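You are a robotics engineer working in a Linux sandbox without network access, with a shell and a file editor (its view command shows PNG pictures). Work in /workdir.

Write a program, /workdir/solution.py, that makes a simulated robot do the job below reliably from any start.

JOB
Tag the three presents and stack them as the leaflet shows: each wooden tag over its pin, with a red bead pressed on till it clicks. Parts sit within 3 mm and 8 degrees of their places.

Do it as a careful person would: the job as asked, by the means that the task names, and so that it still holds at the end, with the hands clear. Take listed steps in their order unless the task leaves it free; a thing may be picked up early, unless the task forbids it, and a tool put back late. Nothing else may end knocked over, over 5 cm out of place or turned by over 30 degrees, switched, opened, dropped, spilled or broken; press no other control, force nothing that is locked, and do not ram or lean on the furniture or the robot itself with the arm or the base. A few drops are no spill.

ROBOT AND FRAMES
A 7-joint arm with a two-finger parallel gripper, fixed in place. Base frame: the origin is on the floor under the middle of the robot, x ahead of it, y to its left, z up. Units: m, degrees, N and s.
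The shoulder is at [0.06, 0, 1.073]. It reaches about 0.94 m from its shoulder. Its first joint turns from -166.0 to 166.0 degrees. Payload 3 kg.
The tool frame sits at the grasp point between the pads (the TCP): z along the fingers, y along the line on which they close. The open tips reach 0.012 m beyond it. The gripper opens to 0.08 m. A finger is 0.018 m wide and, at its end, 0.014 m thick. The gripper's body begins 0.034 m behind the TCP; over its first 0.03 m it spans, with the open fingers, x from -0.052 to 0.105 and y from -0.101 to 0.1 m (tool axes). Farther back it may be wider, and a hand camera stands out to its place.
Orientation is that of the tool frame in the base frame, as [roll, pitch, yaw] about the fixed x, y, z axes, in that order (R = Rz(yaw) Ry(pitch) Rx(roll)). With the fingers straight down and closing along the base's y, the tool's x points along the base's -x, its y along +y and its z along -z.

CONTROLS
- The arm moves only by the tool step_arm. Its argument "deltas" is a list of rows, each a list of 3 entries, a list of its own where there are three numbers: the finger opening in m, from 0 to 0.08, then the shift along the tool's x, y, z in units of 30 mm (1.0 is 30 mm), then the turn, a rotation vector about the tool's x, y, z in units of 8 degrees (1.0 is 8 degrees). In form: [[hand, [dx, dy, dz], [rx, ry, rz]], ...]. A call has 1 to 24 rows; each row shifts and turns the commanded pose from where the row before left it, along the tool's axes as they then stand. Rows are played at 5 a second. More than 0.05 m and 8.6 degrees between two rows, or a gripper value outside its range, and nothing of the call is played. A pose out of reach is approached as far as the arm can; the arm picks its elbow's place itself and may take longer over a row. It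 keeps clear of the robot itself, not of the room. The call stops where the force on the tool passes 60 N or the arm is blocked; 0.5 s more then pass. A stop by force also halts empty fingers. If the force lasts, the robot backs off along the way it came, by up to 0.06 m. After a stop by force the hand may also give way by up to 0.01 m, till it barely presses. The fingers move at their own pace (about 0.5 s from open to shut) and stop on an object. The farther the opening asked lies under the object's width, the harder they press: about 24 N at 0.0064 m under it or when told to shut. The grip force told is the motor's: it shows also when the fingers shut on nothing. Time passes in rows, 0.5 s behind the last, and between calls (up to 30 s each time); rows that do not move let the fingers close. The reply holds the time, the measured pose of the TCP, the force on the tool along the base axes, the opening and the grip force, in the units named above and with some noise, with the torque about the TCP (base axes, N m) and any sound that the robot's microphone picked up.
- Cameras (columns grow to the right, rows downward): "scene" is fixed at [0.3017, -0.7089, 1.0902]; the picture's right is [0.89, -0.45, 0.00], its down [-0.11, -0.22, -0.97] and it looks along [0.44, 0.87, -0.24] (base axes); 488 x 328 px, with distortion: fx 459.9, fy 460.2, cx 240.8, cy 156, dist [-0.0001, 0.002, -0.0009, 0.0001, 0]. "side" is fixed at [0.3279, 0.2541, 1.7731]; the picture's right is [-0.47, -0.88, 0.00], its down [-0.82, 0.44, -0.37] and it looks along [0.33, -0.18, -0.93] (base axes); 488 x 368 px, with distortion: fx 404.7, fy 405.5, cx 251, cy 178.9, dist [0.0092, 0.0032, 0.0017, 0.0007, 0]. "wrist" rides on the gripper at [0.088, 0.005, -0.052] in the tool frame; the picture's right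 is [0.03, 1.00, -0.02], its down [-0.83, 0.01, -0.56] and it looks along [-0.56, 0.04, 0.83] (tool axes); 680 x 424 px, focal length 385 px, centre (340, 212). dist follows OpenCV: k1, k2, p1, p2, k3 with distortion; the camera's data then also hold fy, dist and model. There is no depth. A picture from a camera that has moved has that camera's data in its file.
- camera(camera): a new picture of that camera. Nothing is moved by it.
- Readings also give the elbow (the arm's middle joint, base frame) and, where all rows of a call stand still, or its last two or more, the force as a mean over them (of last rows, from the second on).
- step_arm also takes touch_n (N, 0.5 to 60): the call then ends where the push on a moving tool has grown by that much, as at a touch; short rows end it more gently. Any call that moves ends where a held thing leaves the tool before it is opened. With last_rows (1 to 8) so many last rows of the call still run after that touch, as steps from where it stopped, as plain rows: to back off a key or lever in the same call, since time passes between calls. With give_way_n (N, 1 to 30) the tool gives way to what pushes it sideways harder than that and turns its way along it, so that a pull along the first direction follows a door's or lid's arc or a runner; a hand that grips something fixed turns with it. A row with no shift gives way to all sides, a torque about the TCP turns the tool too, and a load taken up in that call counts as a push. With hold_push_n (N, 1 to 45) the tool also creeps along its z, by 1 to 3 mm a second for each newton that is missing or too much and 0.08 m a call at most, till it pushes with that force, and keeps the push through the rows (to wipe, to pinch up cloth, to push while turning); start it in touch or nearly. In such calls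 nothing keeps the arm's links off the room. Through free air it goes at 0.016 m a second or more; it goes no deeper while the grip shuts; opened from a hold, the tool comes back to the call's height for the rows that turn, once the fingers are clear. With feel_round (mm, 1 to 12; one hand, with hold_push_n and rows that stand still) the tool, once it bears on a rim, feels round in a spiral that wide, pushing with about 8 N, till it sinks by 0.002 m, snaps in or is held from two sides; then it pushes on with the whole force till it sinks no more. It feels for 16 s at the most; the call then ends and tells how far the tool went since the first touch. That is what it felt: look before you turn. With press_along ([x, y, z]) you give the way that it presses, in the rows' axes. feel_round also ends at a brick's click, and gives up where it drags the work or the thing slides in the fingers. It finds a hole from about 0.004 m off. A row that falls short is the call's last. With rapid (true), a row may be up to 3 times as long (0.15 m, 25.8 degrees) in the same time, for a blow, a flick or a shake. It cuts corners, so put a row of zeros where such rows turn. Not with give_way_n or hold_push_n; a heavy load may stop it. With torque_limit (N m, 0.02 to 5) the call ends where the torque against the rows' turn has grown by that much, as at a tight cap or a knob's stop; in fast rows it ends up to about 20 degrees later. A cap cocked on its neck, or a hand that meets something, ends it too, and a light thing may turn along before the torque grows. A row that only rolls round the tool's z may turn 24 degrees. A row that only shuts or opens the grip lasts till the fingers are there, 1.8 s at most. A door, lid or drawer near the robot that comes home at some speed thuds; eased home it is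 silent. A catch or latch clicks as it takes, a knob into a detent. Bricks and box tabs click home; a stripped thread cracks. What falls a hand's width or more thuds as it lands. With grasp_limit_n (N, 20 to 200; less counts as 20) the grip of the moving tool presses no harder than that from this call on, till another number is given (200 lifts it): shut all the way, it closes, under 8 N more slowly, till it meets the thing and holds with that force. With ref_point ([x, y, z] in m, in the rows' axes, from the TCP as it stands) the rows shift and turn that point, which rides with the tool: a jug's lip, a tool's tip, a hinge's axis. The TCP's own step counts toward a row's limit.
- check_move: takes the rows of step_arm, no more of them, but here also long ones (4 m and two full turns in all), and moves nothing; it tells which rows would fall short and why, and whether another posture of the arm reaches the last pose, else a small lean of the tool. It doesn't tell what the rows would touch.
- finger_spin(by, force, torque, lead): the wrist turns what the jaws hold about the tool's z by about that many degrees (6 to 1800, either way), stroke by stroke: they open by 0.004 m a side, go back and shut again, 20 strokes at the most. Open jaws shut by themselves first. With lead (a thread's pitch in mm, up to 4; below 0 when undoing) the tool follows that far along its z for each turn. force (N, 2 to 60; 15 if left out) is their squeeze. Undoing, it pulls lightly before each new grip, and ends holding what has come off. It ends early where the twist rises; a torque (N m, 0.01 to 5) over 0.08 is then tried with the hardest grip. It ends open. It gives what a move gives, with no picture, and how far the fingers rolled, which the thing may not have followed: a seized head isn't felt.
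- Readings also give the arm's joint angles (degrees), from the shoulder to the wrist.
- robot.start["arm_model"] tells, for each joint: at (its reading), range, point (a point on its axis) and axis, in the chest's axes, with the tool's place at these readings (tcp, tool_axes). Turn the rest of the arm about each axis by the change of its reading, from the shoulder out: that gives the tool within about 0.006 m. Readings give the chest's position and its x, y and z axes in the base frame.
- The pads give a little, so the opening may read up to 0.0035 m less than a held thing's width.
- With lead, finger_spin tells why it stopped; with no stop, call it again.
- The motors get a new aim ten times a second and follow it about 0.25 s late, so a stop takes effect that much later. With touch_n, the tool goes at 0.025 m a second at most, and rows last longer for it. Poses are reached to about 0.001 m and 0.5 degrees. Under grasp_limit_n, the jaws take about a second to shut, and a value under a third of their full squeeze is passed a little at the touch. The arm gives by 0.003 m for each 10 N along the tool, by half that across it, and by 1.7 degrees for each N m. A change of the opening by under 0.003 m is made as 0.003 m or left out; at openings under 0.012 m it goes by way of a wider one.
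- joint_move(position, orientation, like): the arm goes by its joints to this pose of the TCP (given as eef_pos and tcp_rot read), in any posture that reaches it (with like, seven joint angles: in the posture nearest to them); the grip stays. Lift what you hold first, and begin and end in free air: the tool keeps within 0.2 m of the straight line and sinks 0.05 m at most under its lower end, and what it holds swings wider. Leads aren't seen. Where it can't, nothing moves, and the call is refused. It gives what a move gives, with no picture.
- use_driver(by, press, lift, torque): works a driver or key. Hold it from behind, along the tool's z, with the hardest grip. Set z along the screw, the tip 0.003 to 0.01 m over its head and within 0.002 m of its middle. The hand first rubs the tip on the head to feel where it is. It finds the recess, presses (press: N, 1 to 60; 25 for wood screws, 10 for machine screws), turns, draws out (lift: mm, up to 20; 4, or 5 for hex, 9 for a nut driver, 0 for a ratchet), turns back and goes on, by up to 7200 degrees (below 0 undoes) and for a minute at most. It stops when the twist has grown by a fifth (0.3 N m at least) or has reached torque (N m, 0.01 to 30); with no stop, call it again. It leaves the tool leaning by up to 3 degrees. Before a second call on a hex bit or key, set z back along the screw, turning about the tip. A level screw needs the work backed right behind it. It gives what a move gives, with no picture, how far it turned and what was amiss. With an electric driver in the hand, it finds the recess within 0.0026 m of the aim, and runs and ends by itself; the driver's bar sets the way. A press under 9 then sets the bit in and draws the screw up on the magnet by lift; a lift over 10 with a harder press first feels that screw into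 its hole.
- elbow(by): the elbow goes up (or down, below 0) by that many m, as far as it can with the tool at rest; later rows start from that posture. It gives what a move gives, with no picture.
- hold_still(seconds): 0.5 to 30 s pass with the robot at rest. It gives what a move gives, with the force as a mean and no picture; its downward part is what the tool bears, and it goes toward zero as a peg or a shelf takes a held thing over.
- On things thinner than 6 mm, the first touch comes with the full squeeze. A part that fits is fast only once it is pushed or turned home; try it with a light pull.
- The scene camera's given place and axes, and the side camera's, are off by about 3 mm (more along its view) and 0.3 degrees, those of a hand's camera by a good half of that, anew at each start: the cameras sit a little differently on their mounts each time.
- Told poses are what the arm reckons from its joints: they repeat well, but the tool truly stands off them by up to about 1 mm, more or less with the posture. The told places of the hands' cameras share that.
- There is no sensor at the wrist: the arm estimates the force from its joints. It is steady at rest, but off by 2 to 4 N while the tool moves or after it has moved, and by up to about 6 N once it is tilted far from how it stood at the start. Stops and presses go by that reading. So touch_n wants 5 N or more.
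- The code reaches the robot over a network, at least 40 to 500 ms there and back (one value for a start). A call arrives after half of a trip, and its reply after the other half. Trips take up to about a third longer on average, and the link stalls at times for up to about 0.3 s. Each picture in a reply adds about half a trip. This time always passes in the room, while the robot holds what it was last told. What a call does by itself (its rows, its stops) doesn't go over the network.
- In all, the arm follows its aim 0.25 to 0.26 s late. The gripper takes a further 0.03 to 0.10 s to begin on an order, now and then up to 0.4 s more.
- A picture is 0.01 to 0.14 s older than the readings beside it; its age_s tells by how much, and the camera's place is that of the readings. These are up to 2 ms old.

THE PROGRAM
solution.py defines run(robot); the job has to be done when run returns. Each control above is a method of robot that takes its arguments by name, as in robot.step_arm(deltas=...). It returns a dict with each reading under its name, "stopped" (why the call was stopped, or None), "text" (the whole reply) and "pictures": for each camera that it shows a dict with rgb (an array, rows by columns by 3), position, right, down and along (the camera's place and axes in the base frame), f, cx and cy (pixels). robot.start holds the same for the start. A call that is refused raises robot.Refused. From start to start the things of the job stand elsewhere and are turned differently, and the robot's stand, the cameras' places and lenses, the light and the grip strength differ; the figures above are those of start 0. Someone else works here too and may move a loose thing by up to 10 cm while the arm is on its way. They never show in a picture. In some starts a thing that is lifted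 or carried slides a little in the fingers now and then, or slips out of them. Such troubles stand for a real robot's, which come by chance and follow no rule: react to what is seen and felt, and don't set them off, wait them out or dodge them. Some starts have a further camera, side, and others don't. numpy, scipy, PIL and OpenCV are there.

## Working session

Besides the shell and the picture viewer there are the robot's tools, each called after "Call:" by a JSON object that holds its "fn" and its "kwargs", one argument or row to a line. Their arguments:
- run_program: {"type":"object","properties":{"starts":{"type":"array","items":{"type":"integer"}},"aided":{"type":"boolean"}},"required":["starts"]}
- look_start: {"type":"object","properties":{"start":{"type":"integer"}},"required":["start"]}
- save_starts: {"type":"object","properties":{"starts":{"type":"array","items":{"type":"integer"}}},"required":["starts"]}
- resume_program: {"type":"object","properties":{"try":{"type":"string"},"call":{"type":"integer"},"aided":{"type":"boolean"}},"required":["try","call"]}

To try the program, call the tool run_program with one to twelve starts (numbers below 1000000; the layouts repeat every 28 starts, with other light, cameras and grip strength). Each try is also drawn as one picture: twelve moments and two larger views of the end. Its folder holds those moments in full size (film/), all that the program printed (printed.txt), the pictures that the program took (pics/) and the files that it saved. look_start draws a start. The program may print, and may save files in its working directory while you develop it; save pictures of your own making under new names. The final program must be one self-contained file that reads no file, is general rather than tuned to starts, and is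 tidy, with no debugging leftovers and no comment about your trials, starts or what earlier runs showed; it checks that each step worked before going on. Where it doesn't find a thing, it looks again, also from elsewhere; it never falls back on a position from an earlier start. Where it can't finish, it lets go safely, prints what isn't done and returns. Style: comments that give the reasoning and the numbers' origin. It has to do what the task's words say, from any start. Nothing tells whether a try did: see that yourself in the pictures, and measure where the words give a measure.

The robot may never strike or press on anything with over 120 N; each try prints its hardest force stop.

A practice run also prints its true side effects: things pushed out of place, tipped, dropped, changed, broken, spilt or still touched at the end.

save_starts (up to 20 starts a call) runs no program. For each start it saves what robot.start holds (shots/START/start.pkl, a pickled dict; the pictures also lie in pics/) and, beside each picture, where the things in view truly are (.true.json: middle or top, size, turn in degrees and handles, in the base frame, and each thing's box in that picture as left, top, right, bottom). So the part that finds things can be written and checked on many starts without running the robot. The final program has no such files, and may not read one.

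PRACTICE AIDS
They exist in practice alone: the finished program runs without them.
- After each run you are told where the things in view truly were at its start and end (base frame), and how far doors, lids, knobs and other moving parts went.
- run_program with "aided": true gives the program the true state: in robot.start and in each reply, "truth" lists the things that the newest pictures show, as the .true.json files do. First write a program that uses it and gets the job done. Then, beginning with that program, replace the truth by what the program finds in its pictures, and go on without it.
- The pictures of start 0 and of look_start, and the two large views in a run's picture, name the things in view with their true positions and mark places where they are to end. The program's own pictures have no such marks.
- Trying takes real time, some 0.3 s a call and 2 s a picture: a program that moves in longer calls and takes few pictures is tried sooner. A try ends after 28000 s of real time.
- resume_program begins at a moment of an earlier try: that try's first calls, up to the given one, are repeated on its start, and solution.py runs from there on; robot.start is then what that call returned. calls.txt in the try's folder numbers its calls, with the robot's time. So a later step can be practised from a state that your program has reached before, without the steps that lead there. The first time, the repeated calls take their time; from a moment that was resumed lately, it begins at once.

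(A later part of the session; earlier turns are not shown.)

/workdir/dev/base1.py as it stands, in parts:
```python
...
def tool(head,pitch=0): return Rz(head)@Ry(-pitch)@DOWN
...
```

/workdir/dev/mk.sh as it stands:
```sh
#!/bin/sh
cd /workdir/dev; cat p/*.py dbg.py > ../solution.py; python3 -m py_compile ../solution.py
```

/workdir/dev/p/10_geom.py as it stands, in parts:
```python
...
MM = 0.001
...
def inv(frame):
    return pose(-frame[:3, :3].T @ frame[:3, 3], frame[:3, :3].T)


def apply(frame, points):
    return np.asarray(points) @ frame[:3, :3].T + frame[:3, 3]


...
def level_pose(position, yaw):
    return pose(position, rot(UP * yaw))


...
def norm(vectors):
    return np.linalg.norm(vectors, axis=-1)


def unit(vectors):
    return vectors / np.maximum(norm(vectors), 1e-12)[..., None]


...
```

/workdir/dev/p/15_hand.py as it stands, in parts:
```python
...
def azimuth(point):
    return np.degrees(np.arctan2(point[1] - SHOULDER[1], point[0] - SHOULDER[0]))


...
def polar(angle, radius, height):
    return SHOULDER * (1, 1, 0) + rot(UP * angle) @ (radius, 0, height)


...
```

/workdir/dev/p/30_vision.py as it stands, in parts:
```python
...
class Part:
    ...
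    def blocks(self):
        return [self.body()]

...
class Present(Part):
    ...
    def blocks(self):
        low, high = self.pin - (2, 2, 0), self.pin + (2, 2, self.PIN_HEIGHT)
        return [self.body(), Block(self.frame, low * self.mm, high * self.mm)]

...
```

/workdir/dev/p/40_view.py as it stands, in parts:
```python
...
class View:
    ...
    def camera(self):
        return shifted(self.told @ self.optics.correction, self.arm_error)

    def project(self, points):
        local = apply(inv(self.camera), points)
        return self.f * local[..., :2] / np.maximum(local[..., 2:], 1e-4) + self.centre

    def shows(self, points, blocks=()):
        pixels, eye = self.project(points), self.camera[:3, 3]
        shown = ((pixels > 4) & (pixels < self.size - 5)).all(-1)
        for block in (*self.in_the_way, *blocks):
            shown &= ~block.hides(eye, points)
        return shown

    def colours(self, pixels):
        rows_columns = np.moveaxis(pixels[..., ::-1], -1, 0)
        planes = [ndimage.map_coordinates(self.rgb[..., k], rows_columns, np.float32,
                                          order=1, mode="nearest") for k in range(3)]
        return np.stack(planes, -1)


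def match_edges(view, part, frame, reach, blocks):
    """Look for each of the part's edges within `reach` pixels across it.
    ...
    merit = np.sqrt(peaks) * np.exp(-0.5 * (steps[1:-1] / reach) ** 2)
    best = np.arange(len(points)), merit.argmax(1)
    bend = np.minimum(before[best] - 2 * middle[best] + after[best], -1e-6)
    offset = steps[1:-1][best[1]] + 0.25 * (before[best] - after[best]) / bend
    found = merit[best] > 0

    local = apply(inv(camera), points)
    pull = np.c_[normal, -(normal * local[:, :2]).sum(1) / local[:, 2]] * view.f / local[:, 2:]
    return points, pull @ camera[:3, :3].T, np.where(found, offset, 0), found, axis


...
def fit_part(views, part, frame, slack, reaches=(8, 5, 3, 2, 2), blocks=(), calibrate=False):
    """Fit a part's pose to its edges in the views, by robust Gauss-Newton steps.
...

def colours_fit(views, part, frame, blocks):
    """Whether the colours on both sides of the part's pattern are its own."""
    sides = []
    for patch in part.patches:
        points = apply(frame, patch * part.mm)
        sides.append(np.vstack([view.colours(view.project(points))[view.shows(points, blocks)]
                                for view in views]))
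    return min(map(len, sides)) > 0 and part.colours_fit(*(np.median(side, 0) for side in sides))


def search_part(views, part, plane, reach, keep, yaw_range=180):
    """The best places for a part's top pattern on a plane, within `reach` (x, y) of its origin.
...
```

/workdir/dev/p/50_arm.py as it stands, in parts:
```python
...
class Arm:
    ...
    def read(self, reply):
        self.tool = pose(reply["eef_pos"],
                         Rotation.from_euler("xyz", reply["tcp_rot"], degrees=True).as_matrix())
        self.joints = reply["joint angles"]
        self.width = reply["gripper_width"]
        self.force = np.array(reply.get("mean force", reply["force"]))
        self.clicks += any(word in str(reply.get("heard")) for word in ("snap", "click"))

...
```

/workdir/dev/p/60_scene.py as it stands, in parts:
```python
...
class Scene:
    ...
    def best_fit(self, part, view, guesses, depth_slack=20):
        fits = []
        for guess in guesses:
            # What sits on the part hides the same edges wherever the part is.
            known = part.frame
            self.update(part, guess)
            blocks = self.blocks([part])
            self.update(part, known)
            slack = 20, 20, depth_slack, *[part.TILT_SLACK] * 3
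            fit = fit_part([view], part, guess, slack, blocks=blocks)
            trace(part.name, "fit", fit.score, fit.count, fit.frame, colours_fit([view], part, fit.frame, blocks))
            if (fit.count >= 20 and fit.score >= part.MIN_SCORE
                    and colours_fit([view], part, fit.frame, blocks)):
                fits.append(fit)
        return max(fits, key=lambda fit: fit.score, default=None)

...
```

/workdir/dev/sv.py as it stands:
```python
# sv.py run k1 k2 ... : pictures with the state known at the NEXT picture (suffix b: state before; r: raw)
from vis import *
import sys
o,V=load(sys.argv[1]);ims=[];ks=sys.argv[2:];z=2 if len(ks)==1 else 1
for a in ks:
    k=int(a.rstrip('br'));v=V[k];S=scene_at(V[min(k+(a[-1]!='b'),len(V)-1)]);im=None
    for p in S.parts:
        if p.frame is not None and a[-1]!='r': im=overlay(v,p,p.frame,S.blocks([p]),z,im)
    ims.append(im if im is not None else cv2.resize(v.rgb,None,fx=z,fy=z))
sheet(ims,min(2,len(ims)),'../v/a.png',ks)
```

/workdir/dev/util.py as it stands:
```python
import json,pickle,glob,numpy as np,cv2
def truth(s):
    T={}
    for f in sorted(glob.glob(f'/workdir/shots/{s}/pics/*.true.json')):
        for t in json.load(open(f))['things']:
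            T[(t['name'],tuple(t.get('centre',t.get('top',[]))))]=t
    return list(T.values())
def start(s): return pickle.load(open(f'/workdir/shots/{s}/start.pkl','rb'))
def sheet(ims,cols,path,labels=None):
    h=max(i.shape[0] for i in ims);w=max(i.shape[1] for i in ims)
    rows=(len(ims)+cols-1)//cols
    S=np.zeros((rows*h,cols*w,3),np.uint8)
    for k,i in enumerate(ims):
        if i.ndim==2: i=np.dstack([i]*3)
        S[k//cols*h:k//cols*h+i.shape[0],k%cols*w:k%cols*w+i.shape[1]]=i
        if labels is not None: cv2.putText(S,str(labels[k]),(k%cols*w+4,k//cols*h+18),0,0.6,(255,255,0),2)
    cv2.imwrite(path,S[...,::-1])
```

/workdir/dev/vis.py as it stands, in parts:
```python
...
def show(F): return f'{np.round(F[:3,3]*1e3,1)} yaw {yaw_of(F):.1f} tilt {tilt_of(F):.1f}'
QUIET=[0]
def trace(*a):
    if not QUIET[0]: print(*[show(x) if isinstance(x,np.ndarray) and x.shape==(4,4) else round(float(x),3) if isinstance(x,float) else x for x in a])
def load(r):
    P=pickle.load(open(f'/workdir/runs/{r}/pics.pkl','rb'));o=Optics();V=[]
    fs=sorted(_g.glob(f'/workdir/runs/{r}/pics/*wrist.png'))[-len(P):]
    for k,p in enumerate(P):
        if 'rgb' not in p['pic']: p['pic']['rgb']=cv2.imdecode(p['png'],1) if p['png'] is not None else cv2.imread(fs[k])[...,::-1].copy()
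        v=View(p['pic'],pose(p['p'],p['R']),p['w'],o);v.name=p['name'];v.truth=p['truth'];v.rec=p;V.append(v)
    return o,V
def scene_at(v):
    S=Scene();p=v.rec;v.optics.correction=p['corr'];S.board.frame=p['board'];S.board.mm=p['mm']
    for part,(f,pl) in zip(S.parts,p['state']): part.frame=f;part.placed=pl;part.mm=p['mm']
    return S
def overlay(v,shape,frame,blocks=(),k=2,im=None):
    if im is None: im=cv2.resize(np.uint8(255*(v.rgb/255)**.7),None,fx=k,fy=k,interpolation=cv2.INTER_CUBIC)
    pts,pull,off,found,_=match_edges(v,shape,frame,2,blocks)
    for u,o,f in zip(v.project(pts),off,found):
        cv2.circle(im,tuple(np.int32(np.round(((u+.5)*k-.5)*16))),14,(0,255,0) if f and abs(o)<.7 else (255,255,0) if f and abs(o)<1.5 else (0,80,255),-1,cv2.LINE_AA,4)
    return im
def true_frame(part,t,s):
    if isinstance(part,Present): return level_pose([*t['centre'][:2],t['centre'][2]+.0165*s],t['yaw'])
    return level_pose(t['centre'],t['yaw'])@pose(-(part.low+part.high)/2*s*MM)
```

View /workdir/v/a.png

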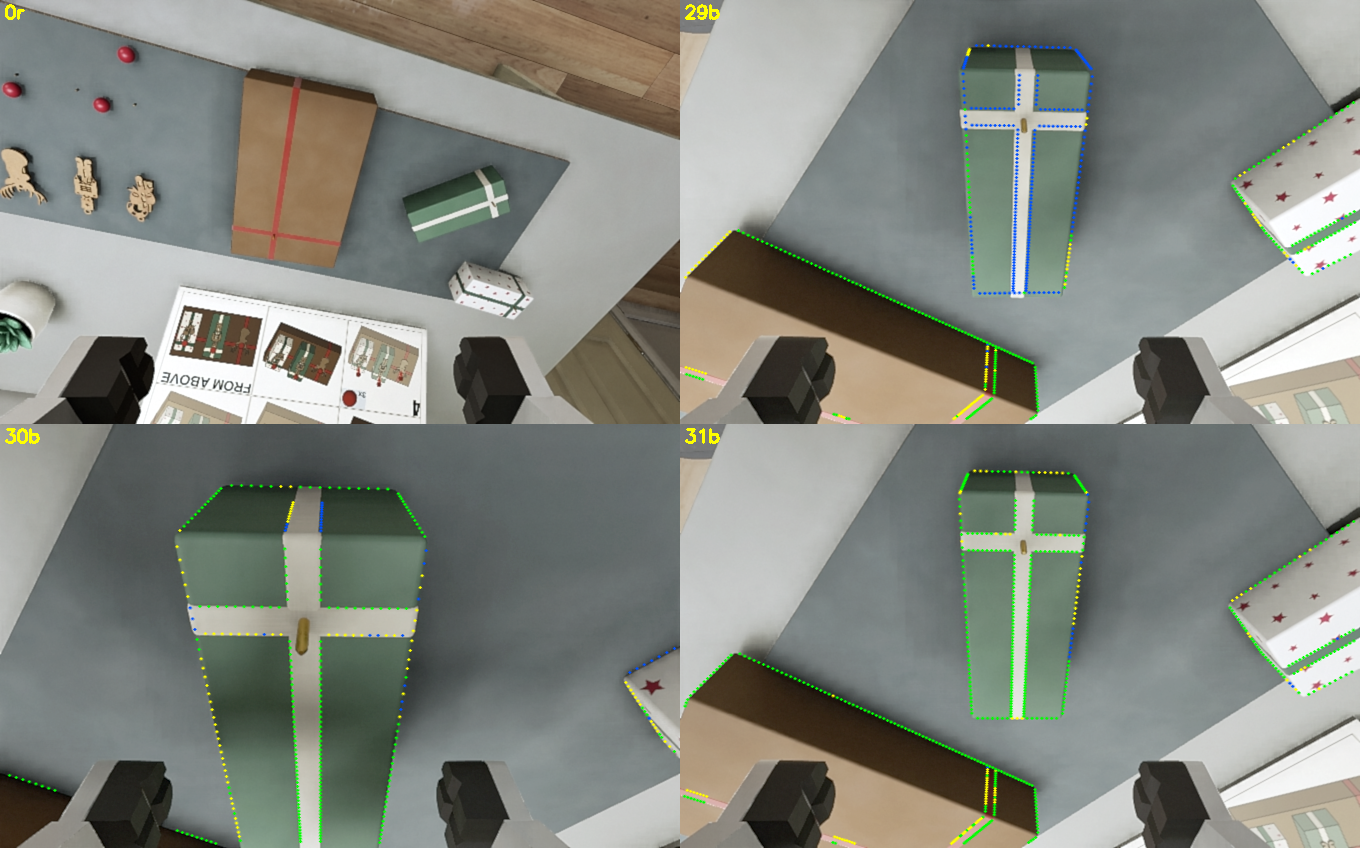

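```bash
cd /workdir/runs; grep -A14 "pic 29" 013_start0/log.txt | cut -c1-170; echo; grep -A200 "^grasp" 013_start8/log.txt | cut -c1-190 | head -64; echo;  grep -B12 -m1 "SETBACK" 013_start7/log.txt | cut -c1-190
```

```text
   #80 pic 29
green present fit 0.929 302.0 [640.6 310.5 787.7] yaw 40.1 tilt 0.3 True
green present rest [640.6 310.5 787.8] yaw 40.1 tilt 0.0
grasp green present (0.0, 'sides', array([ 0.,  0., -8.]), array([ 0., -0.,  0.]), np.float64(-78.03666084277998))
   #81 220.4 step_ n=4  [641.4 311.  835.2] F [1.6, 0.5, 2.6] w 70.6 q [24, 37, 4, 102, -4, 41, 80]  
   #82 222.3 step_ n=2 {'touch_n': 10} [640.6 310.5 809.4] F [1.4, 0.0, 2.0] w 70.6 q [24, 40, 4, 102, -4, 39, 80]  
   #83 pic 30
green present fit 0.538 297.0 [640.4 310.6 788.1] yaw 40.1 tilt 0.0 True
green present fit 0.538 297.0 [640.4 310.6 788.1] yaw 40.1 tilt 0.0 True
green present fit 0.538 297.0 [640.4 310.6 788.1] yaw 40.1 tilt 0.0 True
green present fit 0.0 288.0 [630.8 322.  787.9] yaw 40.1 tilt 0.5 True
green present fit 0.281 289.0 [649.2 300.1 788. ] yaw 40.2 tilt 0.7 True
SETBACK the green present isn't where it was
   #84 223.9 step_ n=2  [640.3 310.5 829.1] F [-0.3, 0.6, 1.3] w 70.6 q [24, 37, 4, 102, -4, 40, 80]  
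   #85 224.8 step_ n=1  [640.5 310.4 858.1] F [2.1, 1.4, 1.6] w 70.6 q [24, 34, 4, 102, -3, 43, 80]  

grasp green present (0.0, 'sides', array([ 0.,  0., -8.]), array([ 0., -0.,  0.]), np.float64(-71.32538622595565))
   #29 60.9 step_ n=4  [348.6 348.3 846.3] F [2.0, -3.4, -0.1] w 71.0 q [73, 10, -22, 146, 10, 24, 65]  
   #30 62.7 step_ n=2 {'touch_n': 10} [349.  347.6 822.1] F [0.4, -2.8, -1.6] w 71.0 q [72, 14, -19, 146, 13, 21, 62]  
   #31 pic 12
green present fit 0.99 306.0 [348.8 348.2 799.7] yaw -111.0 tilt 0.0 True
green present rest [348.8 348.2 799.7] yaw -111.0 tilt 0.0
   #32 63.8 step_ n=2  [348.7 349.2 821.3] F [0.0, -2.1, -2.4] w 71.0 q [72, 15, -19, 146, 14, 21, 62]  
   #33 65.9 step_ n=8 {'touch_n': 8} [348.4 349.2 792.5] F [0.5, -2.4, 1.2] w 71.0 q [69, 20, -15, 145, 18, 17, 59]  
   #34 67.1 step_ n=2  [348.2 349.2 792.4] F [0.41, -2.37, 0.49] w 51.1 q [69, 20, -15, 145, 18, 17, 58]  
   #35 68.1 step_ n=2  [348.  348.9 811.6] F [0.7, -3.0, -3.9] w 51.1 q [71, 16, -18, 146, 15, 19, 61]  
   #36 pic 13
      TRUTH slim green present (0.349, 0.349, 0.804) -111.0 0
green present fit 0.544 206.0 [349.  348.9 819.1] yaw -110.8 tilt 0.1 True
green present fit 0.544 206.0 [349.  348.9 819.1] yaw -110.8 tilt 0.1 True
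green present fit 0.841 151.0 [331.7 355.4 819.2] yaw -110.8 tilt 0.2 True
green present fit 0.087 177.0 [326.1 343.7 819. ] yaw -114.1 tilt 3.8 True
green present fit 0.0 215.0 [341.9 336.2 817.7] yaw -113.2 tilt 3.3 True
hold change [ -0.3 -17.6  -0.4] yaw 0.1 tilt 0.2
   #37 71.7 step_ n=14  [442.9 493.5 865.1] F [0.08, -2.73, -1.02] w 51.1 q [58, 29, -6, 111, 5, 40, -5]  
   #38 pic 14
      TRUTH slim green present (0.443, 0.494, 0.857) -36.0 0
green present fit 0.878 147.0 [432.6 479.2 872.4] yaw -35.6 tilt 0.3 True
hold change [ 0.2  0.  -0.1] yaw -0.1 tilt 0.2
brown present fit 0.963 269.0 [430.1 481.2 799.6] yaw -35.5 tilt 0.1 True
brown present rest [430.  481.3 799.5] yaw -35.5 tilt 0.0
   #39 73.2 step_ n=4  [442.9 494.5 839.3] F [1.7, -2.0, -1.4] w 51.1 q [57, 32, -5, 110, 5, 38, -6]  
   #40 74.2 step_ n=2  [442.1 494.1 838.7] F [0.9, -2.6, -2.2] w 51.1 q [57, 32, -5, 110, 5, 38, -6]  
   #41 75.5 step_ n=3 {'touch_n': 6} [442.3 493.8 835.1] F [2.0, -2.2, -0.4] w 51.1 q [57, 32, -5, 110, 5, 38, -6] stopped in row 3: the force on the tool changed by as much as was asked; th
   #42 76.5 step_ n=2  [442.6 493.6 835.1] F [0.71, -2.79, -0.72] w 60.1 q [57, 32, -5, 110, 5, 38, -6]  
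   #43 77.7 step_ n=3  [442.  493.6 865. ] F [0.8, -2.6, -1.8] w 60.1 q [57, 29, -6, 110, 4, 41, -5]  
   #44 78.5 step_ n=1  [442.2 493.8 892.4] F [1.7, -2.1, -2.6] w 60.1 q [57, 26, -6, 110, 4, 44, -5]  
   #45 80.2 step_ n=5  [423.1 464.8 920.3] F [-0.13, -0.88, -0.48] w 79.9 q [58, 18, -6, 118, 3, 44, -5]  
   #46 pic 15
      TRUTH slim green present (0.443, 0.495, 0.827) -36.0 0
brown present fit 0.991 488.0 [429.9 481.2 799.8] yaw -35.5 tilt 0.1 True
brown present rest [429.8 481.3 799.8] yaw -35.5 tilt 0.0
green present fit 0.0 318.0 [433.2 482.  842. ] yaw -35.6 tilt 1.0 True
green present fit 0.0 318.0 [433.2 482.  842. ] yaw -35.6 tilt 1.0 True
green present fit 0.897 342.0 [442.2 494.6 842. ] yaw -35.6 tilt 0.6 True
green present fit 0.02 324.0 [433.7 482.7 841.8] yaw -35.6 tilt 0.7 True
green present fit 0.08 338.0 [429.  505.4 841.8] yaw -40.4 tilt 1.3 False
green present rest [442.3 494.8 842.3] yaw -35.6 tilt 0.0
VERIFY green present False [18.23  0.01  0.1 ]
SETBACK the green present doesn't sit right on the brown present
   #47 81.5 step_ n=2  [422.7 464.8 940.9] F [0.0, -3.3, -3.7] w 79.9 q [58, 16, -6, 118, 2, 46, -4]  
   #48 82.9 step_ n=4  [427.1 471.  936.3] F [2.0, -2.0, -2.2] w 79.9 q [57, 18, -6, 116, 2, 47, -4]  
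   #49 pic 16
green present fit 0.959 332.0 [441.9 494.5 842.1] yaw -35.6 tilt 0.9 True
green present rest [442.1 494.8 842.4] yaw -35.6 tilt 0.0
grasp green present (0.0, 'sides', array([ 0.,  0., -8.]), array([ 0., -0.,  0.]), np.float64(2.070609174078527))
   #50 84.4 step_ n=4  [441.9 495.1 889.5] F [0.9, -3.2, -1.5] w 71.0 q [57, 26, -5, 111, 3, 43, -4]  
   #51 86.1 step_ n=2 {'touch_n': 10} [441.4 494.9 864.8] F [1.4, -3.5, 0.3] w 71.0 q [56, 29, -4, 111, 3, 40, -4]  
   #52 pic 17
green present fit 0.986 308.0 [442.3 494.8 842. ] yaw -35.6 tilt 0.2 True
green present rest [442.4 494.8 842.1] yaw -35.6 tilt 0.0
   #53 87.3 step_ n=2  [442.6 495.3 863.9] F [2.6, -3.1, -1.5] w 71.0 q [56, 29, -4, 110, 3, 41, -4]  
   #54 89.5 step_ n=8 {'touch_n': 8} [442.9 495.  834. ] F [-1.9, -1.4, -1.0] w 71.0 q [57, 32, -5, 110, 5, 38, -5]  
   #55 91.1 step_ n=2  [443.1 495.  834.2] F [-1.83, -1.17, -0.93] w 51.1 q [57, 32, -5, 110, 5, 38, -5]  
   #56 92.1 step_ n=2  [442.9 494.9 854.3] F [0.1, -1.5, -2.8] w 51.1 q [57, 30, -5, 110, 4, 40, -5]  
   #57 pic 18
      TRUTH slim green present (0.443, 0.495, 0.847) -36.0 1
green present fit 0.587 198.0 [442.5 494.6 862.9] yaw -35.8 tilt 0.5 True
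green present fit 0.587 198.0 [442.5 494.6 862.9] yaw -35.8 tilt 0.5 True
green present fit 0.859 142.0 [433.8 482.5 862.9] yaw -35.8 tilt 0.4 True

brown present fit 0.37 361.0 [580.7 476.  821.8] yaw 52.4 tilt 0.6 True
brown present fit 0.0 0.0 [458.3 629.  830.3] yaw 57.1 tilt 0.0 False
brown present fit 0.0 0.0 [491.6 607.5 830.3] yaw 57.1 tilt 0.0 False
brown present fit 0.0 0.0 [434.5 592.1 873.9] yaw 57.1 tilt 0.0 False
brown present fit 0.0 0.0 [452.4 619.8 873.9] yaw 57.1 tilt 0.0 False
brown present fit 1.0 34.0 [468.2 574.2 879.7] yaw 53.2 tilt 2.1 False
brown present fit 0.179 396.0 [395.8 447.  875.2] yaw 145.6 tilt 1.4 True
   #68 137.7 step_ n=7  [457.  441.8 969.5] F [-0.8, 0.4, -2.9] w 52.2 q [59, 14, -11, 116, 3, 50, -11]  
   #69 pic 23
      TRUTH starry present (0.457, 0.442, 0.961) 147.0 0
brown present fit 0.985 223.0 [507.1 494.7 786.6] yaw 142.2 tilt 0.2 True
brown present rest [507.  494.7 786.7] yaw 142.3 tilt 0.0
SETBACK the starry present can't be put in place as it is held
```

```bash
cd /workdir/dev; cat > t13.py <<'E'
from vis import *
QUIET[0]=1;R={}
for r in ('013_start0','013_start7','013_start8'):
    o,V=load(r)
    for v in V:
        S=scene_at(v)
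        if S.board.frame is None: continue
        for p,n in zip(S.presents,('brown','green','starry')):
            ts=[t for t in v.truth if n in t['name']]
            p.frame=true_frame(p,ts[0],p.mm*1e3) if ts else None
        for p in S.presents:
            if p.frame is None or norm(p.frame[:3,3]-v.camera[:3,3])>.23: continue
            B=S.blocks([p]);f=fit_part([v],p,p.frame,(5,5,5,3,3,3),(6,4,3,3,3,3),B)
            if f.score<.45 or f.count<120: continue
            pts,pull,off,found,ax=match_edges(v,p,f.frame,4,B)
            l=apply(inv(f.frame),pts)/p.mm;idx=np.argmin(norm(l[:,None]-p.points[None]),1);eye=apply(inv(f.frame),v.camera[:3,3])/p.mm
            for i,of,pu,fd in zip(idx,off,pull,found):
                if not fd: continue
                sight=unit(eye-p.points[i]);tw=sight@p.across[i]
                R.setdefault((p.name[:5],'rib' if p.signed[i] else 'out','face',tuple(np.int8(p.face_a[i]).tolist()) if p.signed[i] else (),'across',tuple(np.sign(p.across[i]).astype(int).tolist()),int(np.round(tw*1.5)) if p.signed[i] else 0),[]).append(of/norm(pu)*1e3)
for k in sorted(R):
    if len(R[k])>40: print(*k,len(R[k]),'%.2f +- %.2f'%(np.median(R[k]),np.std(R[k])))
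E
python3 t13.py; python3 sv.py 013_start8 18b
```

```text
brown out face () across (-1, 0, 1) 0 603 0.04 +- 0.23
brown out face () across (0, -1, -1) 0 144 0.10 +- 0.19
brown out face () across (0, 1, 1) 0 665 -0.05 +- 0.10
brown out face () across (1, -1, 0) 0 71 0.07 +- 0.07
brown out face () across (1, 0, 1) 0 661 -0.00 +- 0.26
brown rib face (0, 0, 1) across (-1, 0, 0) -1 927 -0.12 +- 0.17
brown rib face (0, 0, 1) across (-1, 0, 0) 0 158 -0.23 +- 0.33
brown rib face (0, 0, 1) across (0, -1, 0) 1 1140 -0.27 +- 0.22
brown rib face (0, 0, 1) across (0, 1, 0) -1 1147 -0.10 +- 0.12
brown rib face (0, 0, 1) across (1, 0, 0) 0 317 -0.32 +- 0.20
brown rib face (0, 0, 1) across (1, 0, 0) 1 728 -0.37 +- 0.22
green out face () across (-1, -1, 0) 0 418 -0.02 +- 0.29
green out face () across (-1, 0, 1) 0 1563 -0.00 +- 0.20
green out face () across (-1, 1, 0) 0 178 -0.02 +- 0.11
green out face () across (0, -1, -1) 0 438 0.06 +- 0.14
green out face () across (0, -1, 1) 0 117 0.13 +- 0.19
green out face () across (0, 1, -1) 0 270 0.06 +- 0.29
green out face () across (0, 1, 1) 0 307 -0.02 +- 0.81
green out face () across (1, -1, 0) 0 433 -0.03 +- 0.18
green out face () across (1, 0, -1) 0 80 0.16 +- 1.17
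green out face () across (1, 0, 1) 0 1394 0.01 +- 0.29
green out face () across (1, 1, 0) 0 182 -0.00 +- 0.18
green rib face (0, -1, 0) across (-1, 0, 0) 0 450 -0.48 +- 0.23
green rib face (0, -1, 0) across (1, 0, 0) 0 444 -0.39 +- 0.21
green rib face (0, 0, 1) across (-1, 0, 0) -1 297 -0.02 +- 0.04
green rib face (0, 0, 1) across (-1, 0, 0) 0 2229 -0.05 +- 0.06
green rib face (0, 0, 1) across (0, -1, 0) -1 316 0.19 +- 0.23
green rib face (0, 0, 1) across (0, -1, 0) 1 360 0.02 +- 0.06
green rib face (0, 0, 1) across (0, 1, 0) -1 365 0.08 +- 0.07
green rib face (0, 0, 1) across (0, 1, 0) 0 135 0.11 +- 0.26
green rib face (0, 0, 1) across (0, 1, 0) 1 181 0.12 +- 0.03
green rib face (0, 0, 1) across (1, 0, 0) 0 2228 -0.06 +- 0.05
green rib face (0, 0, 1) across (1, 0, 0) 1 303 -0.01 +- 0.03
green rib face (0, 1, 0) across (-1, 0, 0) 0 84 -0.39 +- 0.17
green rib face (0, 1, 0) across (1, 0, 0) 0 86 -0.45 +- 0.15
green rib face (1, 0, 0) across (0, -1, 0) -1 138 -0.04 +- 0.08
green rib face (1, 0, 0) across (0, 1, 0) 0 74 -0.05 +- 0.17
green rib face (1, 0, 0) across (0, 1, 0) 1 88 -0.04 +- 0.10
starr out face () across (-1, 0, 1) 0 1169 0.02 +- 0.15
starr out face () across (-1, 1, 0) 0 924 0.02 +- 0.09
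starr out face () across (0, -1, 1) 0 188 0.04 +- 0.15
starr out face () across (0, 1, -1) 0 987 0.01 +- 0.17
starr out face () across (1, 0, 1) 0 1174 -0.03 +- 0.19
starr out face () across (1, 1, 0) 0 924 0.00 +- 0.10
starr rib face (-1, 0, 0) across (0, -1, 0) -1 66 0.16 +- 0.18
starr rib face (0, 0, 1) across (-1, 0, 0) 0 2385 -0.05 +- 0.21
starr rib face (0, 0, 1) across (0, -1, 0) -1 1320 0.11 +- 0.03
starr rib face (0, 0, 1) across (0, 1, 0) 1 1320 0.09 +- 0.03
starr rib face (0, 0, 1) across (1, 0, 0) 0 2391 -0.03 +- 0.30
starr rib face (0, 1, 0) across (-1, 0, 0) 0 1386 -0.09 +- 0.29
starr rib face (0, 1, 0) across (1, 0, 0) 0 1385 -0.05 +- 0.23
starr rib face (1, 0, 0) across (0, -1, 0) -1 66 0.17 +- 0.14
starr rib face (1, 0, 0) across (0, 1, 0) 1 70 -0.00 +- 0.23
```

View /workdir/v/a.png

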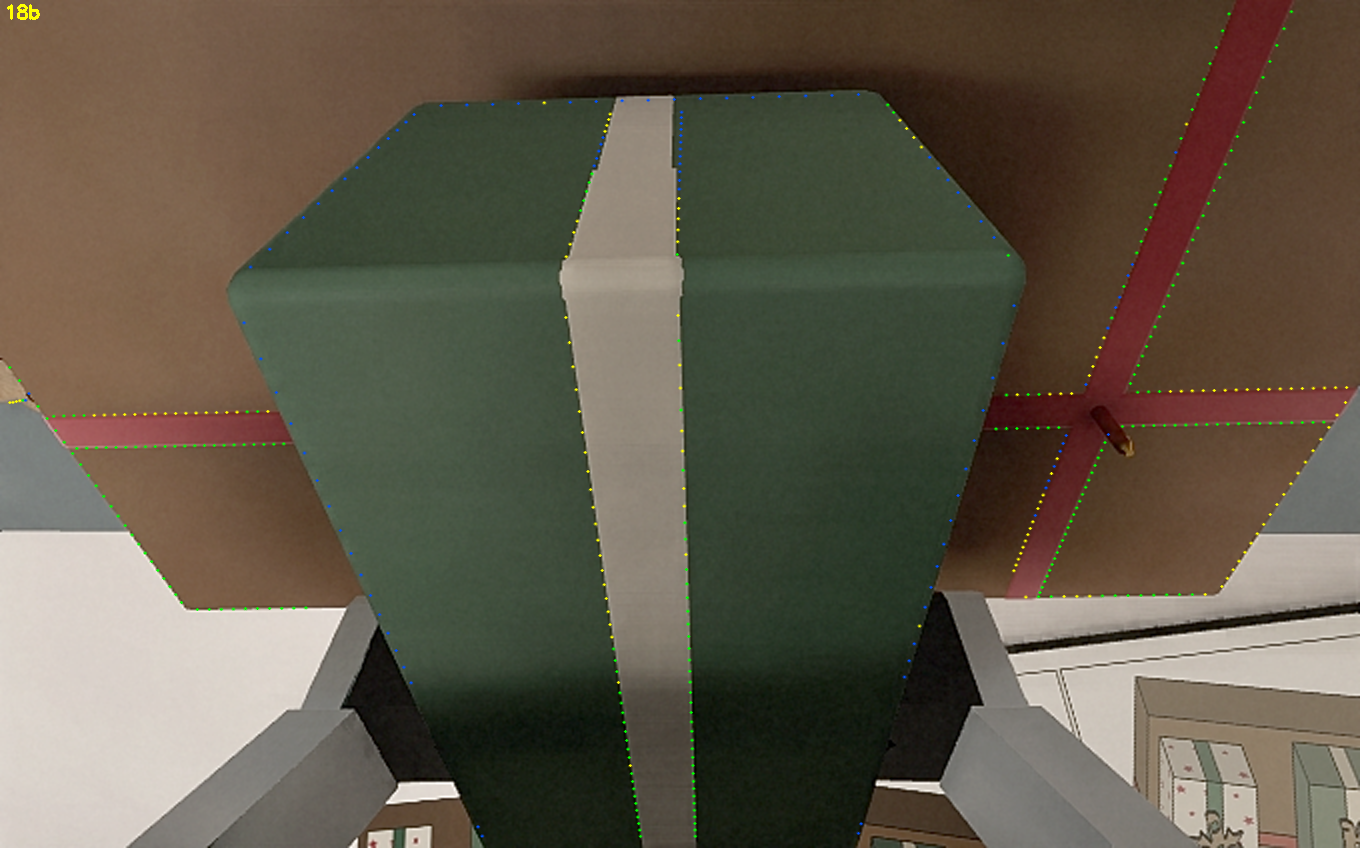

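```bash
cd /workdir/dev; cat > ed.py <<'E'
def sub(f,*pairs):
    import glob
    p=glob.glob('/workdir/dev/p/%s*.py'%f)[0] if f[0].isdigit() else f
    g=open(p).read()
    for a,b in zip(pairs[::2],pairs[1::2]):
        assert g.count(a)==1,(g.count(a),a)
        g=g.replace(a,b)
    open(p,'w').write(g)
E
python3 - <<'E'
from ed import sub
sub('30','size, pin, ribbon, channel','size, pin, channel','HEIGHT, ROUNDING, PIN_HEIGHT = 45.0, 2.2, 12.6','HEIGHT, ROUNDING, PIN_HEIGHT, RIBBON = 45.0, 2.2, 12.6, 7.6',
'line = middle + face * half[i] + axes[j] * pin[j] + side * ribbon / 2','line = middle + face * (half[i] + 0.1) + axes[j] * pin[j] + side * self.RIBBON / 2',
'gap = ribbon / 2 + 1','gap = self.RIBBON / 2 + 1',', 8.1,',',',', 7.6, (',', (',', 7.5,',',')
sub('40','''            matched += np.bincount(axis, found & (np.abs(offset) < 1.5), 3)
''','''            close = np.abs(offset) < 1.1 + 0.4 * MM * norm(pull)    # grain, and the model's error
            matched += np.bincount(axis, found & close, 3)
''','''        self.frame, self.count = frame, seen.sum()
''','''        self.frame, self.count = frame, seen.sum()
        self.evidence = 3 * matched.sum() - 2 * seen.sum()      # a miss counts as two matches
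''')
sub('60','''            slack = 20, 20, depth_slack, *[part.TILT_SLACK] * 3
            fit = fit_part([view], part, guess, slack, blocks=blocks)
''','''            # A pose that may tilt from the first can go astray; one that may not can get stuck.
            slack = np.array([20, 20, depth_slack, *[part.TILT_SLACK] * 3])
            untilted = fit_part([view], part, guess, slack * (1, 1, 1, 1e-3, 1e-3, 1),
                                (8, 6, 4, 3), blocks).frame
            fit = max((fit_part([view], part, start, slack, reaches, blocks) for start, reaches
                       in ((untilted, (3, 3, 2, 2)), (guess, (12, 8, 8, 5, 5, 3, 3, 2)))),
                      key=lambda fit: fit.evidence)
''','return max(fits, key=lambda fit: fit.score, default=None)','return max(fits, key=lambda fit: fit.evidence, default=None)')
sub('70','key=lambda fit: fit.score).frame','key=lambda fit: fit.evidence).frame')
E
cat > t14.py <<'E'
# measure every part from its true pose in every picture: score statistics
from vis import *
import sys
QUIET[0]=1
for r in sys.argv[1:]:
    o,V=load(r)
    for k,v in enumerate(V):
        S=scene_at(v)
        if S.board.frame is None:
            if k<3 and v.tool[2,3]>1.03:
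                a=azimuth(v.tool[:3,3]);f=S.best_fit(S.brown,v,search_part([v],S.brown,level_pose(polar(a,.66,.795),a),(.3,.35),3));print(r,k,'first',f and (round(f.score,2),show(f.frame)))
            continue
        N=('brown','green','starry','rein','nut','candy')
        for p,n in zip(S.parts,N):
            ts=[t for t in v.truth if n in t['name']]
            p.frame=true_frame(p,ts[0],p.mm*1e3) if ts else None;p.placed=False
        L=[]
        for p in S.parts[:6]:
            if p.frame is None or norm(p.frame[:3,3]-v.camera[:3,3])>.23: continue
            p.MIN_SCORE=0;f=S.best_fit(p,v,[p.frame])
            if not f or f.score<.85: L.append((p.name[:5],f and (round(float(f.score),2),int(f.count))))
        if L: print(r,k,L)
E
python3 t14.py 013_start0 013_start7 013_start8
```

```text
013_start0 0 first (np.float64(0.99), '[666.3 106.1 777.4] yaw -175.4 tilt 1.1')
013_start0 1 first (np.float64(0.82), '[665.8 102.4 781.9] yaw -175.6 tilt 0.3')
013_start0 2 first (np.float64(0.96), '[666.4 111.1 779.1] yaw -175.5 tilt 0.4')
013_start0 30 [('starr', None)]
013_start0 32 [('starr', None)]
013_start0 34 [('starr', None)]
013_start0 36 [('starr', None)]
013_start0 38 [('starr', None)]
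013_start0 40 [('starr', None)]
013_start7 0 first (np.float64(0.93), '[511.5 492.7 788.2] yaw 142.0 tilt 0.2')
013_start7 1 first (np.float64(0.96), '[509.  493.6 789.8] yaw 141.9 tilt 0.1')
013_start7 2 first (np.float64(0.99), '[512.8 489.9 788. ] yaw 141.9 tilt 0.2')
013_start7 16 [('brown', None)]
013_start7 25 [('green', None)]
013_start7 26 [('green', None)]
013_start7 27 [('brown', None)]
013_start7 36 [('green', None)]
013_start7 37 [('green', None)]
013_start7 38 [('brown', None)]
013_start7 47 [('green', None)]
013_start7 48 [('green', None)]
013_start7 49 [('brown', None)]
013_start7 58 [('green', None)]
013_start7 59 [('green', None)]
013_start7 60 [('brown', None)]
013_start7 69 [('green', None)]
013_start7 70 [('green', None)]
013_start7 71 [('brown', None)]
013_start8 0 first (np.float64(1.0), '[431.2 483.1 796.9] yaw -35.4 tilt 0.3')
013_start8 1 first (np.float64(0.82), '[432.  482.8 797.2] yaw -35.3 tilt 0.3')
013_start8 2 first (np.float64(0.93), '[428.7 486.2 797.5] yaw -35.6 tilt 0.4')
013_start8 12 [('brown', None)]
013_start8 13 [('brown', None), ('green', (0.79, 206))]
013_start8 14 [('green', (0.76, 206))]
013_start8 18 [('green', (0.79, 195)), ('candy', None)]
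013_start8 19 [('green', (0.74, 196))]
013_start8 23 [('green', (0.84, 196)), ('candy', None)]
013_start8 25 [('brown', (0.32, 125))]
013_start8 26 [('brown', (0.52, 93)), ('green', (0.8, 208))]
013_start8 27 [('green', (0.74, 200))]
013_start8 29 [('brown', (0.32, 127))]
013_start8 30 [('brown', (0.34, 119)), ('green', (0.79, 203))]
013_start8 31 [('green', (0.79, 203))]
013_start8 35 [('green', (0.77, 201)), ('candy', None)]
```

```bash
cd /workdir/dev; grep -c evidence p/*.py; python3 - <<'E'
from vis import *
ims=[]
for r,k in (('013_start7',16),('013_start8',25),('013_start8',26),('013_start8',19)):
    o,V=load(r);v=V[k];S=scene_at(v)
    for p,n in zip(S.parts,('brown','green','starry','rein','nut','candy')):
        ts=[t for t in v.truth if n in t['name']];p.frame=true_frame(p,ts[0],p.mm*1e3) if ts else None;p.placed=False
    im=None
    for p in S.presents:
        if p.frame is not None:
            B=S.blocks([p]);f=fit_part([v],p,p.frame,(5,5,5,.01,.01,3),(5,3,3,2),B);im=overlay(v,p,f.frame,B,1,im)
            sides=[]
            for patch in p.patches:
                pts=apply(f.frame,patch*p.mm);c=v.colours(v.project(pts))[v.shows(pts,B)];sides.append((len(c),np.median(c,0) if len(c) else None))
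            print(r,k,p.name,f.score,f.count,sides)
    ims.append(im)
sheet(ims,2,'../v/a.png')
E
```

```text
p/10_geom.py:0
p/15_hand.py:0
p/20_outlines.py:0
p/30_vision.py:0
p/40_view.py:1
p/50_arm.py:0
p/60_scene.py:2
p/70_job.py:1
013_start7 16 brown present 1.0 77.0 [(0, None), (2, array([13.01,  6.44,  4.52], dtype=float32))]
013_start7 16 green present 0.8934426229508197 204.0 [(104, array([197.86, 185.19, 187.07], dtype=float32)), (110, array([ 90.01, 105.87,  84.43], dtype=float32))]
013_start7 16 starry present 1.0 226.0 [(108, array([28.86, 42.09, 29.04], dtype=float32)), (107, array([144.51, 127.35, 125.65], dtype=float32))]
013_start8 25 brown present 0.3157894736842105 125.0 [(46, array([127.48,  64.48,  64.56], dtype=float32)), (45, array([80.01, 54.51, 37.35], dtype=float32))]
013_start8 25 green present 0.9722222222222222 310.0 [(156, array([85.56, 75.95, 62.47], dtype=float32)), (156, array([21.93, 29.88, 18.13], dtype=float32))]
013_start8 25 starry present 0.8823529411764706 43.0 [(12, array([72.15, 80.76, 67.35], dtype=float32)), (6, array([186.47, 175.95, 166.33], dtype=float32))]
013_start8 26 brown present 0.5 92.0 [(37, array([106.92,  57.22,  56.22], dtype=float32)), (32, array([61.74, 40.2 , 26.4 ], dtype=float32))]
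013_start8 26 green present 0.8125 207.0 [(82, array([74.77, 66.86, 56.9 ], dtype=float32)), (82, array([18.58, 26.12, 15.73], dtype=float32))]
013_start8 26 starry present 0.8823529411764706 70.0 [(4, array([73.15, 80.31, 68.7 ], dtype=float32)), (5, array([174.56, 164.23, 155.54], dtype=float32))]
013_start8 19 brown present 1.0 264.0 [(189, array([78.51, 21.75, 20.96], dtype=float32)), (188, array([59.78, 39.4 , 24.  ], dtype=float32))]
013_start8 19 green present 0.7258064516129032 195.0 [(82, array([84.95, 76.89, 65.58], dtype=float32)), (82, array([18.6 , 28.21, 17.35], dtype=float32))]
013_start8 19 starry present 0.0 0.0 [(0, None), (0, None)]
```

View /workdir/v/a.png

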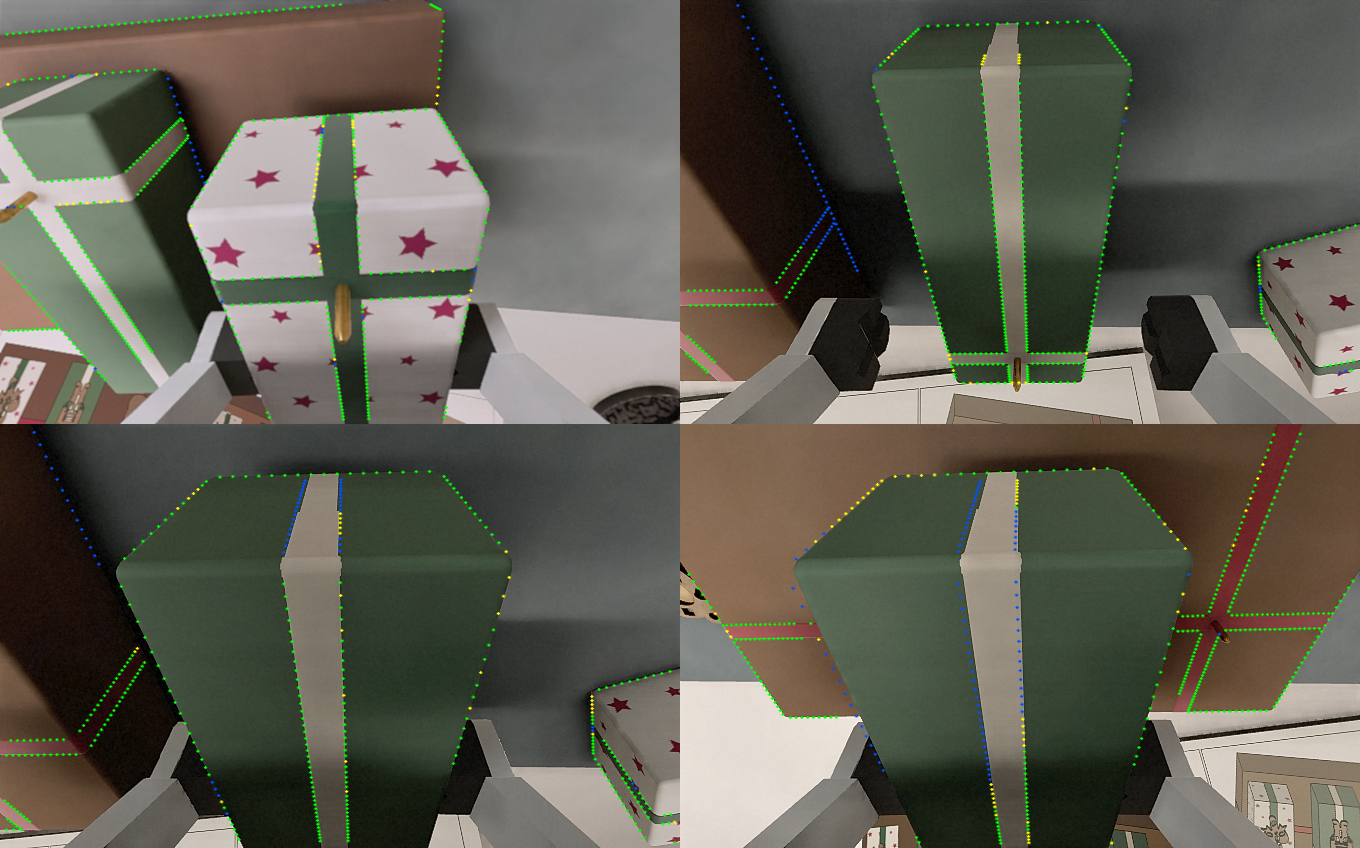

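```bash
cd /workdir/dev; python3 - <<'E'
from ed import sub
sub('30','line = middle + face * (half[i] + 0.1) + axes[j] * pin[j] + side * self.RIBBON / 2','''ribbon = self.RIBBON if i == 2 else self.RIBBON - 0.5
                line = middle + face * (half[i] + 0.1) + axes[j] * pin[j] + side * ribbon / 2''')
sub('40','''    return points, pull @ camera[:3, :3].T, np.where(found, offset, 0), found, axis
''','''    telling = found | (grey[:, 0] > 25)         # in black shadow, a missing edge says nothing
    return [each[telling] for each in
            (points, pull @ camera[:3, :3].T, np.where(found, offset, 0), found, axis)]
''',
'''def colours_fit(views, part, frame, blocks):
    """Whether the colours on both sides of the part's pattern are its own."""
    sides = []
    for patch in part.patches:
        points = apply(frame, patch * part.mm)
        sides.append(np.vstack([view.colours(view.project(points))[view.shows(points, blocks)]
                                for view in views]))
    return min(map(len, sides)) > 0 and part.colours_fit(*(np.median(side, 0) for side in sides))
''','''def pattern_colours(view, part, frame, blocks):
    """The colours on the two sides of the part's pattern; None if that is hidden."""
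    patches = [apply(frame, patch * part.mm) for patch in part.patches]
    sides = [view.colours(view.project(points))[view.shows(points, blocks)] for points in patches]
    return [np.median(side, 0) for side in sides] if min(map(len, sides)) >= 8 else None
''')
sub('60','''            trace(part.name, "fit", fit.score, fit.count, fit.frame, colours_fit([view], part, fit.frame, blocks))
            if (fit.count >= 20 and fit.score >= part.MIN_SCORE
                    and colours_fit([view], part, fit.frame, blocks)):
''','''            colours = pattern_colours(view, part, fit.frame, blocks)
            # An outline alone is believed only where the part was expected.
            own = part.colours_fit(*colours) if colours else guess is known
            trace(part.name, "fit", fit.score, fit.count, fit.frame, own, colours and np.int32(colours).tolist()) if fit.score > .5 or guess is known else 0
            if own and fit.count >= 20 and fit.score >= part.MIN_SCORE:
''')
E
./mk.sh
```

```text
(no output)
```

Call:
{"fn": "run_program", "kwargs": {
  "starts": [7,8,0],
  "aided": true
}}

```text
start 7: the program ran to its end; ended at 362 s after 234 calls; force stops 0; side effects: none; picture: runs/014_start7/film.png
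truly, at the start (base frame, m): big brown present middle [0.507, 0.495, 0.771], turned 142.0 degrees; slim green present middle [0.342, 0.464, 0.771], turned 21.0 degrees; starry present middle [0.273, 0.681, 0.771], turned 109.0 degrees; reindeer tag middle [0.733, 0.253, 0.752], turned 121.0 degrees; nutcracker tag middle [0.686, 0.312, 0.752], turned -70.0 degrees; candy cane tag middle [0.63, 0.366, 0.752], turned 136.0 degrees; red bead middle [0.588, 0.305, 0.751], turned 16.0 degrees; red bead middle [0.511, 0.261, 0.751], turned -83.0 degrees; red bead middle [0.65, 0.245, 0.751], turned 27.0 degrees; tagging board middle [0.475, 0.453, 0.742], turned -48.0 degrees
truly, at the end (base frame, m): big brown present middle [0.507, 0.494, 0.771], turned 142.0 degrees; slim green present middle [0.506, 0.496, 0.814], turned 143.0 degrees; starry present middle [0.438, 0.547, 0.814], turned 142.0 degrees; reindeer tag middle [0.563, 0.446, 0.788], turned 142.0 degrees; nutcracker tag middle [0.504, 0.494, 0.831], turned 143.0 degrees; candy cane tag middle [0.435, 0.545, 0.831], turned 145.0 degrees; red bead middle [0.48, 0.462, 0.841], turned 14.0 degrees; red bead middle [0.416, 0.519, 0.841], turned -57.0 degrees; red bead middle [0.556, 0.434, 0.798], turned 78.0 degrees; tagging leaflet middle [0.681, 0.695, 0.867], turned -60.0 degrees; tagging board middle [0.476, 0.453, 0.742], turned -48.0 degrees
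Done: the presents are stacked and tagged, and all three beads have clicked.
t 361.6 calls 234 pics 57 cpu 24

start 8: the program ran to its end; ended at 447 s after 259 calls; force stops 1, the hardest at 60 N; side effects: none; picture: runs/014_start8/film.png
truly, at the start (base frame, m): big brown present middle [0.43, 0.481, 0.784], turned -35.0 degrees; slim green present middle [0.349, 0.348, 0.784], turned -111.0 degrees; starry present middle [0.167, 0.723, 0.784], turned 77.0 degrees; reindeer tag middle [0.693, 0.298, 0.766], turned 157.0 degrees; nutcracker tag middle [0.625, 0.354, 0.766], turned 127.0 degrees; candy cane tag middle [0.567, 0.387, 0.766], turned -11.0 degrees; red bead middle [0.65, 0.217, 0.765], turned -24.0 degrees; red bead middle [0.542, 0.339, 0.765], turned 12.0 degrees; red bead middle [0.577, 0.171, 0.765], turned -156.0 degrees
truly, at the end (base frame, m): big brown present middle [0.43, 0.481, 0.784], turned -35.0 degrees; slim green present middle [0.432, 0.48, 0.827], turned -35.0 degrees; starry present middle [0.217, 0.541, 0.784], turned -46.0 degrees; reindeer tag middle [0.693, 0.298, 0.766], turned 157.0 degrees; nutcracker tag middle [0.625, 0.354, 0.766], turned 127.0 degrees; candy cane tag middle [0.567, 0.387, 0.766], turned -11.0 degrees; red bead middle [0.65, 0.217, 0.765], turned -24.0 degrees; red bead middle [0.542, 0.339, 0.765], turned 12.0 degrees; red bead middle [0.577, 0.171, 0.765], turned -156.0 degrees; tagging board middle [0.402, 0.447, 0.757], turned -37.0 degrees; tagging leaflet middle [0.522, 0.74, 0.881], turned -24.0 degrees
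Trying again: the starry present can't be put in place as it is held.
Trying again: the starry present can't be put in place as it is held.
Trying again: the starry present can't be put in place as it is held.
Trying again: the starry present can't be put in place as it is held.
Trying again: the starry present can't be put in place as it is held.
Giving up: the starry present slipped out of the fingers.
Not done: the starry present on the brown present.
Not done: the reindeer tag on the brown present.
Not done: the nutcracker tag on the green present.
Not done: the candy cane tag on the starry present.
Not done: the red bead on the brown present.
Not done: the red bead on the green present.
Not done: the red bead on the starry present.
t 447.0 calls 259 pics 85 cpu 66

start 0: the program ran to its end; ended at 429 s after 280 calls; force stops 0; side effects: none; picture: runs/014_start0/film.png
truly, at the start (base frame, m): big brown present middle [0.661, 0.105, 0.772], turned -175.0 degrees; slim green present middle [0.641, 0.31, 0.772], turned 40.0 degrees; starry present middle [0.77, 0.433, 0.772], turned -6.0 degrees; reindeer tag middle [0.758, -0.227, 0.754], turned -84.0 degrees; nutcracker tag middle [0.751, -0.148, 0.754], turned -90.0 degrees; candy cane tag middle [0.751, -0.082, 0.754], turned -89.0 degrees; red bead middle [0.644, -0.218, 0.753], turned 16.0 degrees; red bead middle [0.572, -0.1, 0.753], turned 144.0 degrees; red bead middle [0.635, -0.126, 0.753], turned 122.0 degrees
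truly, at the end (base frame, m): big brown present middle [0.666, 0.097, 0.772], turned -175.0 degrees; slim green present middle [0.663, 0.096, 0.815], turned -174.0 degrees; starry present middle [0.582, 0.089, 0.815], turned -176.0 degrees; reindeer tag middle [0.737, 0.1, 0.789], turned -175.0 degrees; nutcracker tag middle [0.664, 0.092, 0.831], turned -175.0 degrees; candy cane tag middle [0.581, 0.085, 0.831], turned -176.0 degrees; red bead middle [0.584, 0.054, 0.841], turned 35.0 degrees; red bead middle [0.74, 0.087, 0.799], turned 43.0 degrees; red bead middle [0.667, 0.055, 0.841], turned 140.0 degrees; tagging board middle [0.696, 0.077, 0.745], turned -89.0 degrees; tagging leaflet middle [1.003, 0.184, 0.87], turned -89.0 degrees
Trying again: the starry present can't be put in place as it is held.
Done: the presents are stacked and tagged, and all three beads have clicked.
t 429.1 calls 280 pics 62 cpu 26
```

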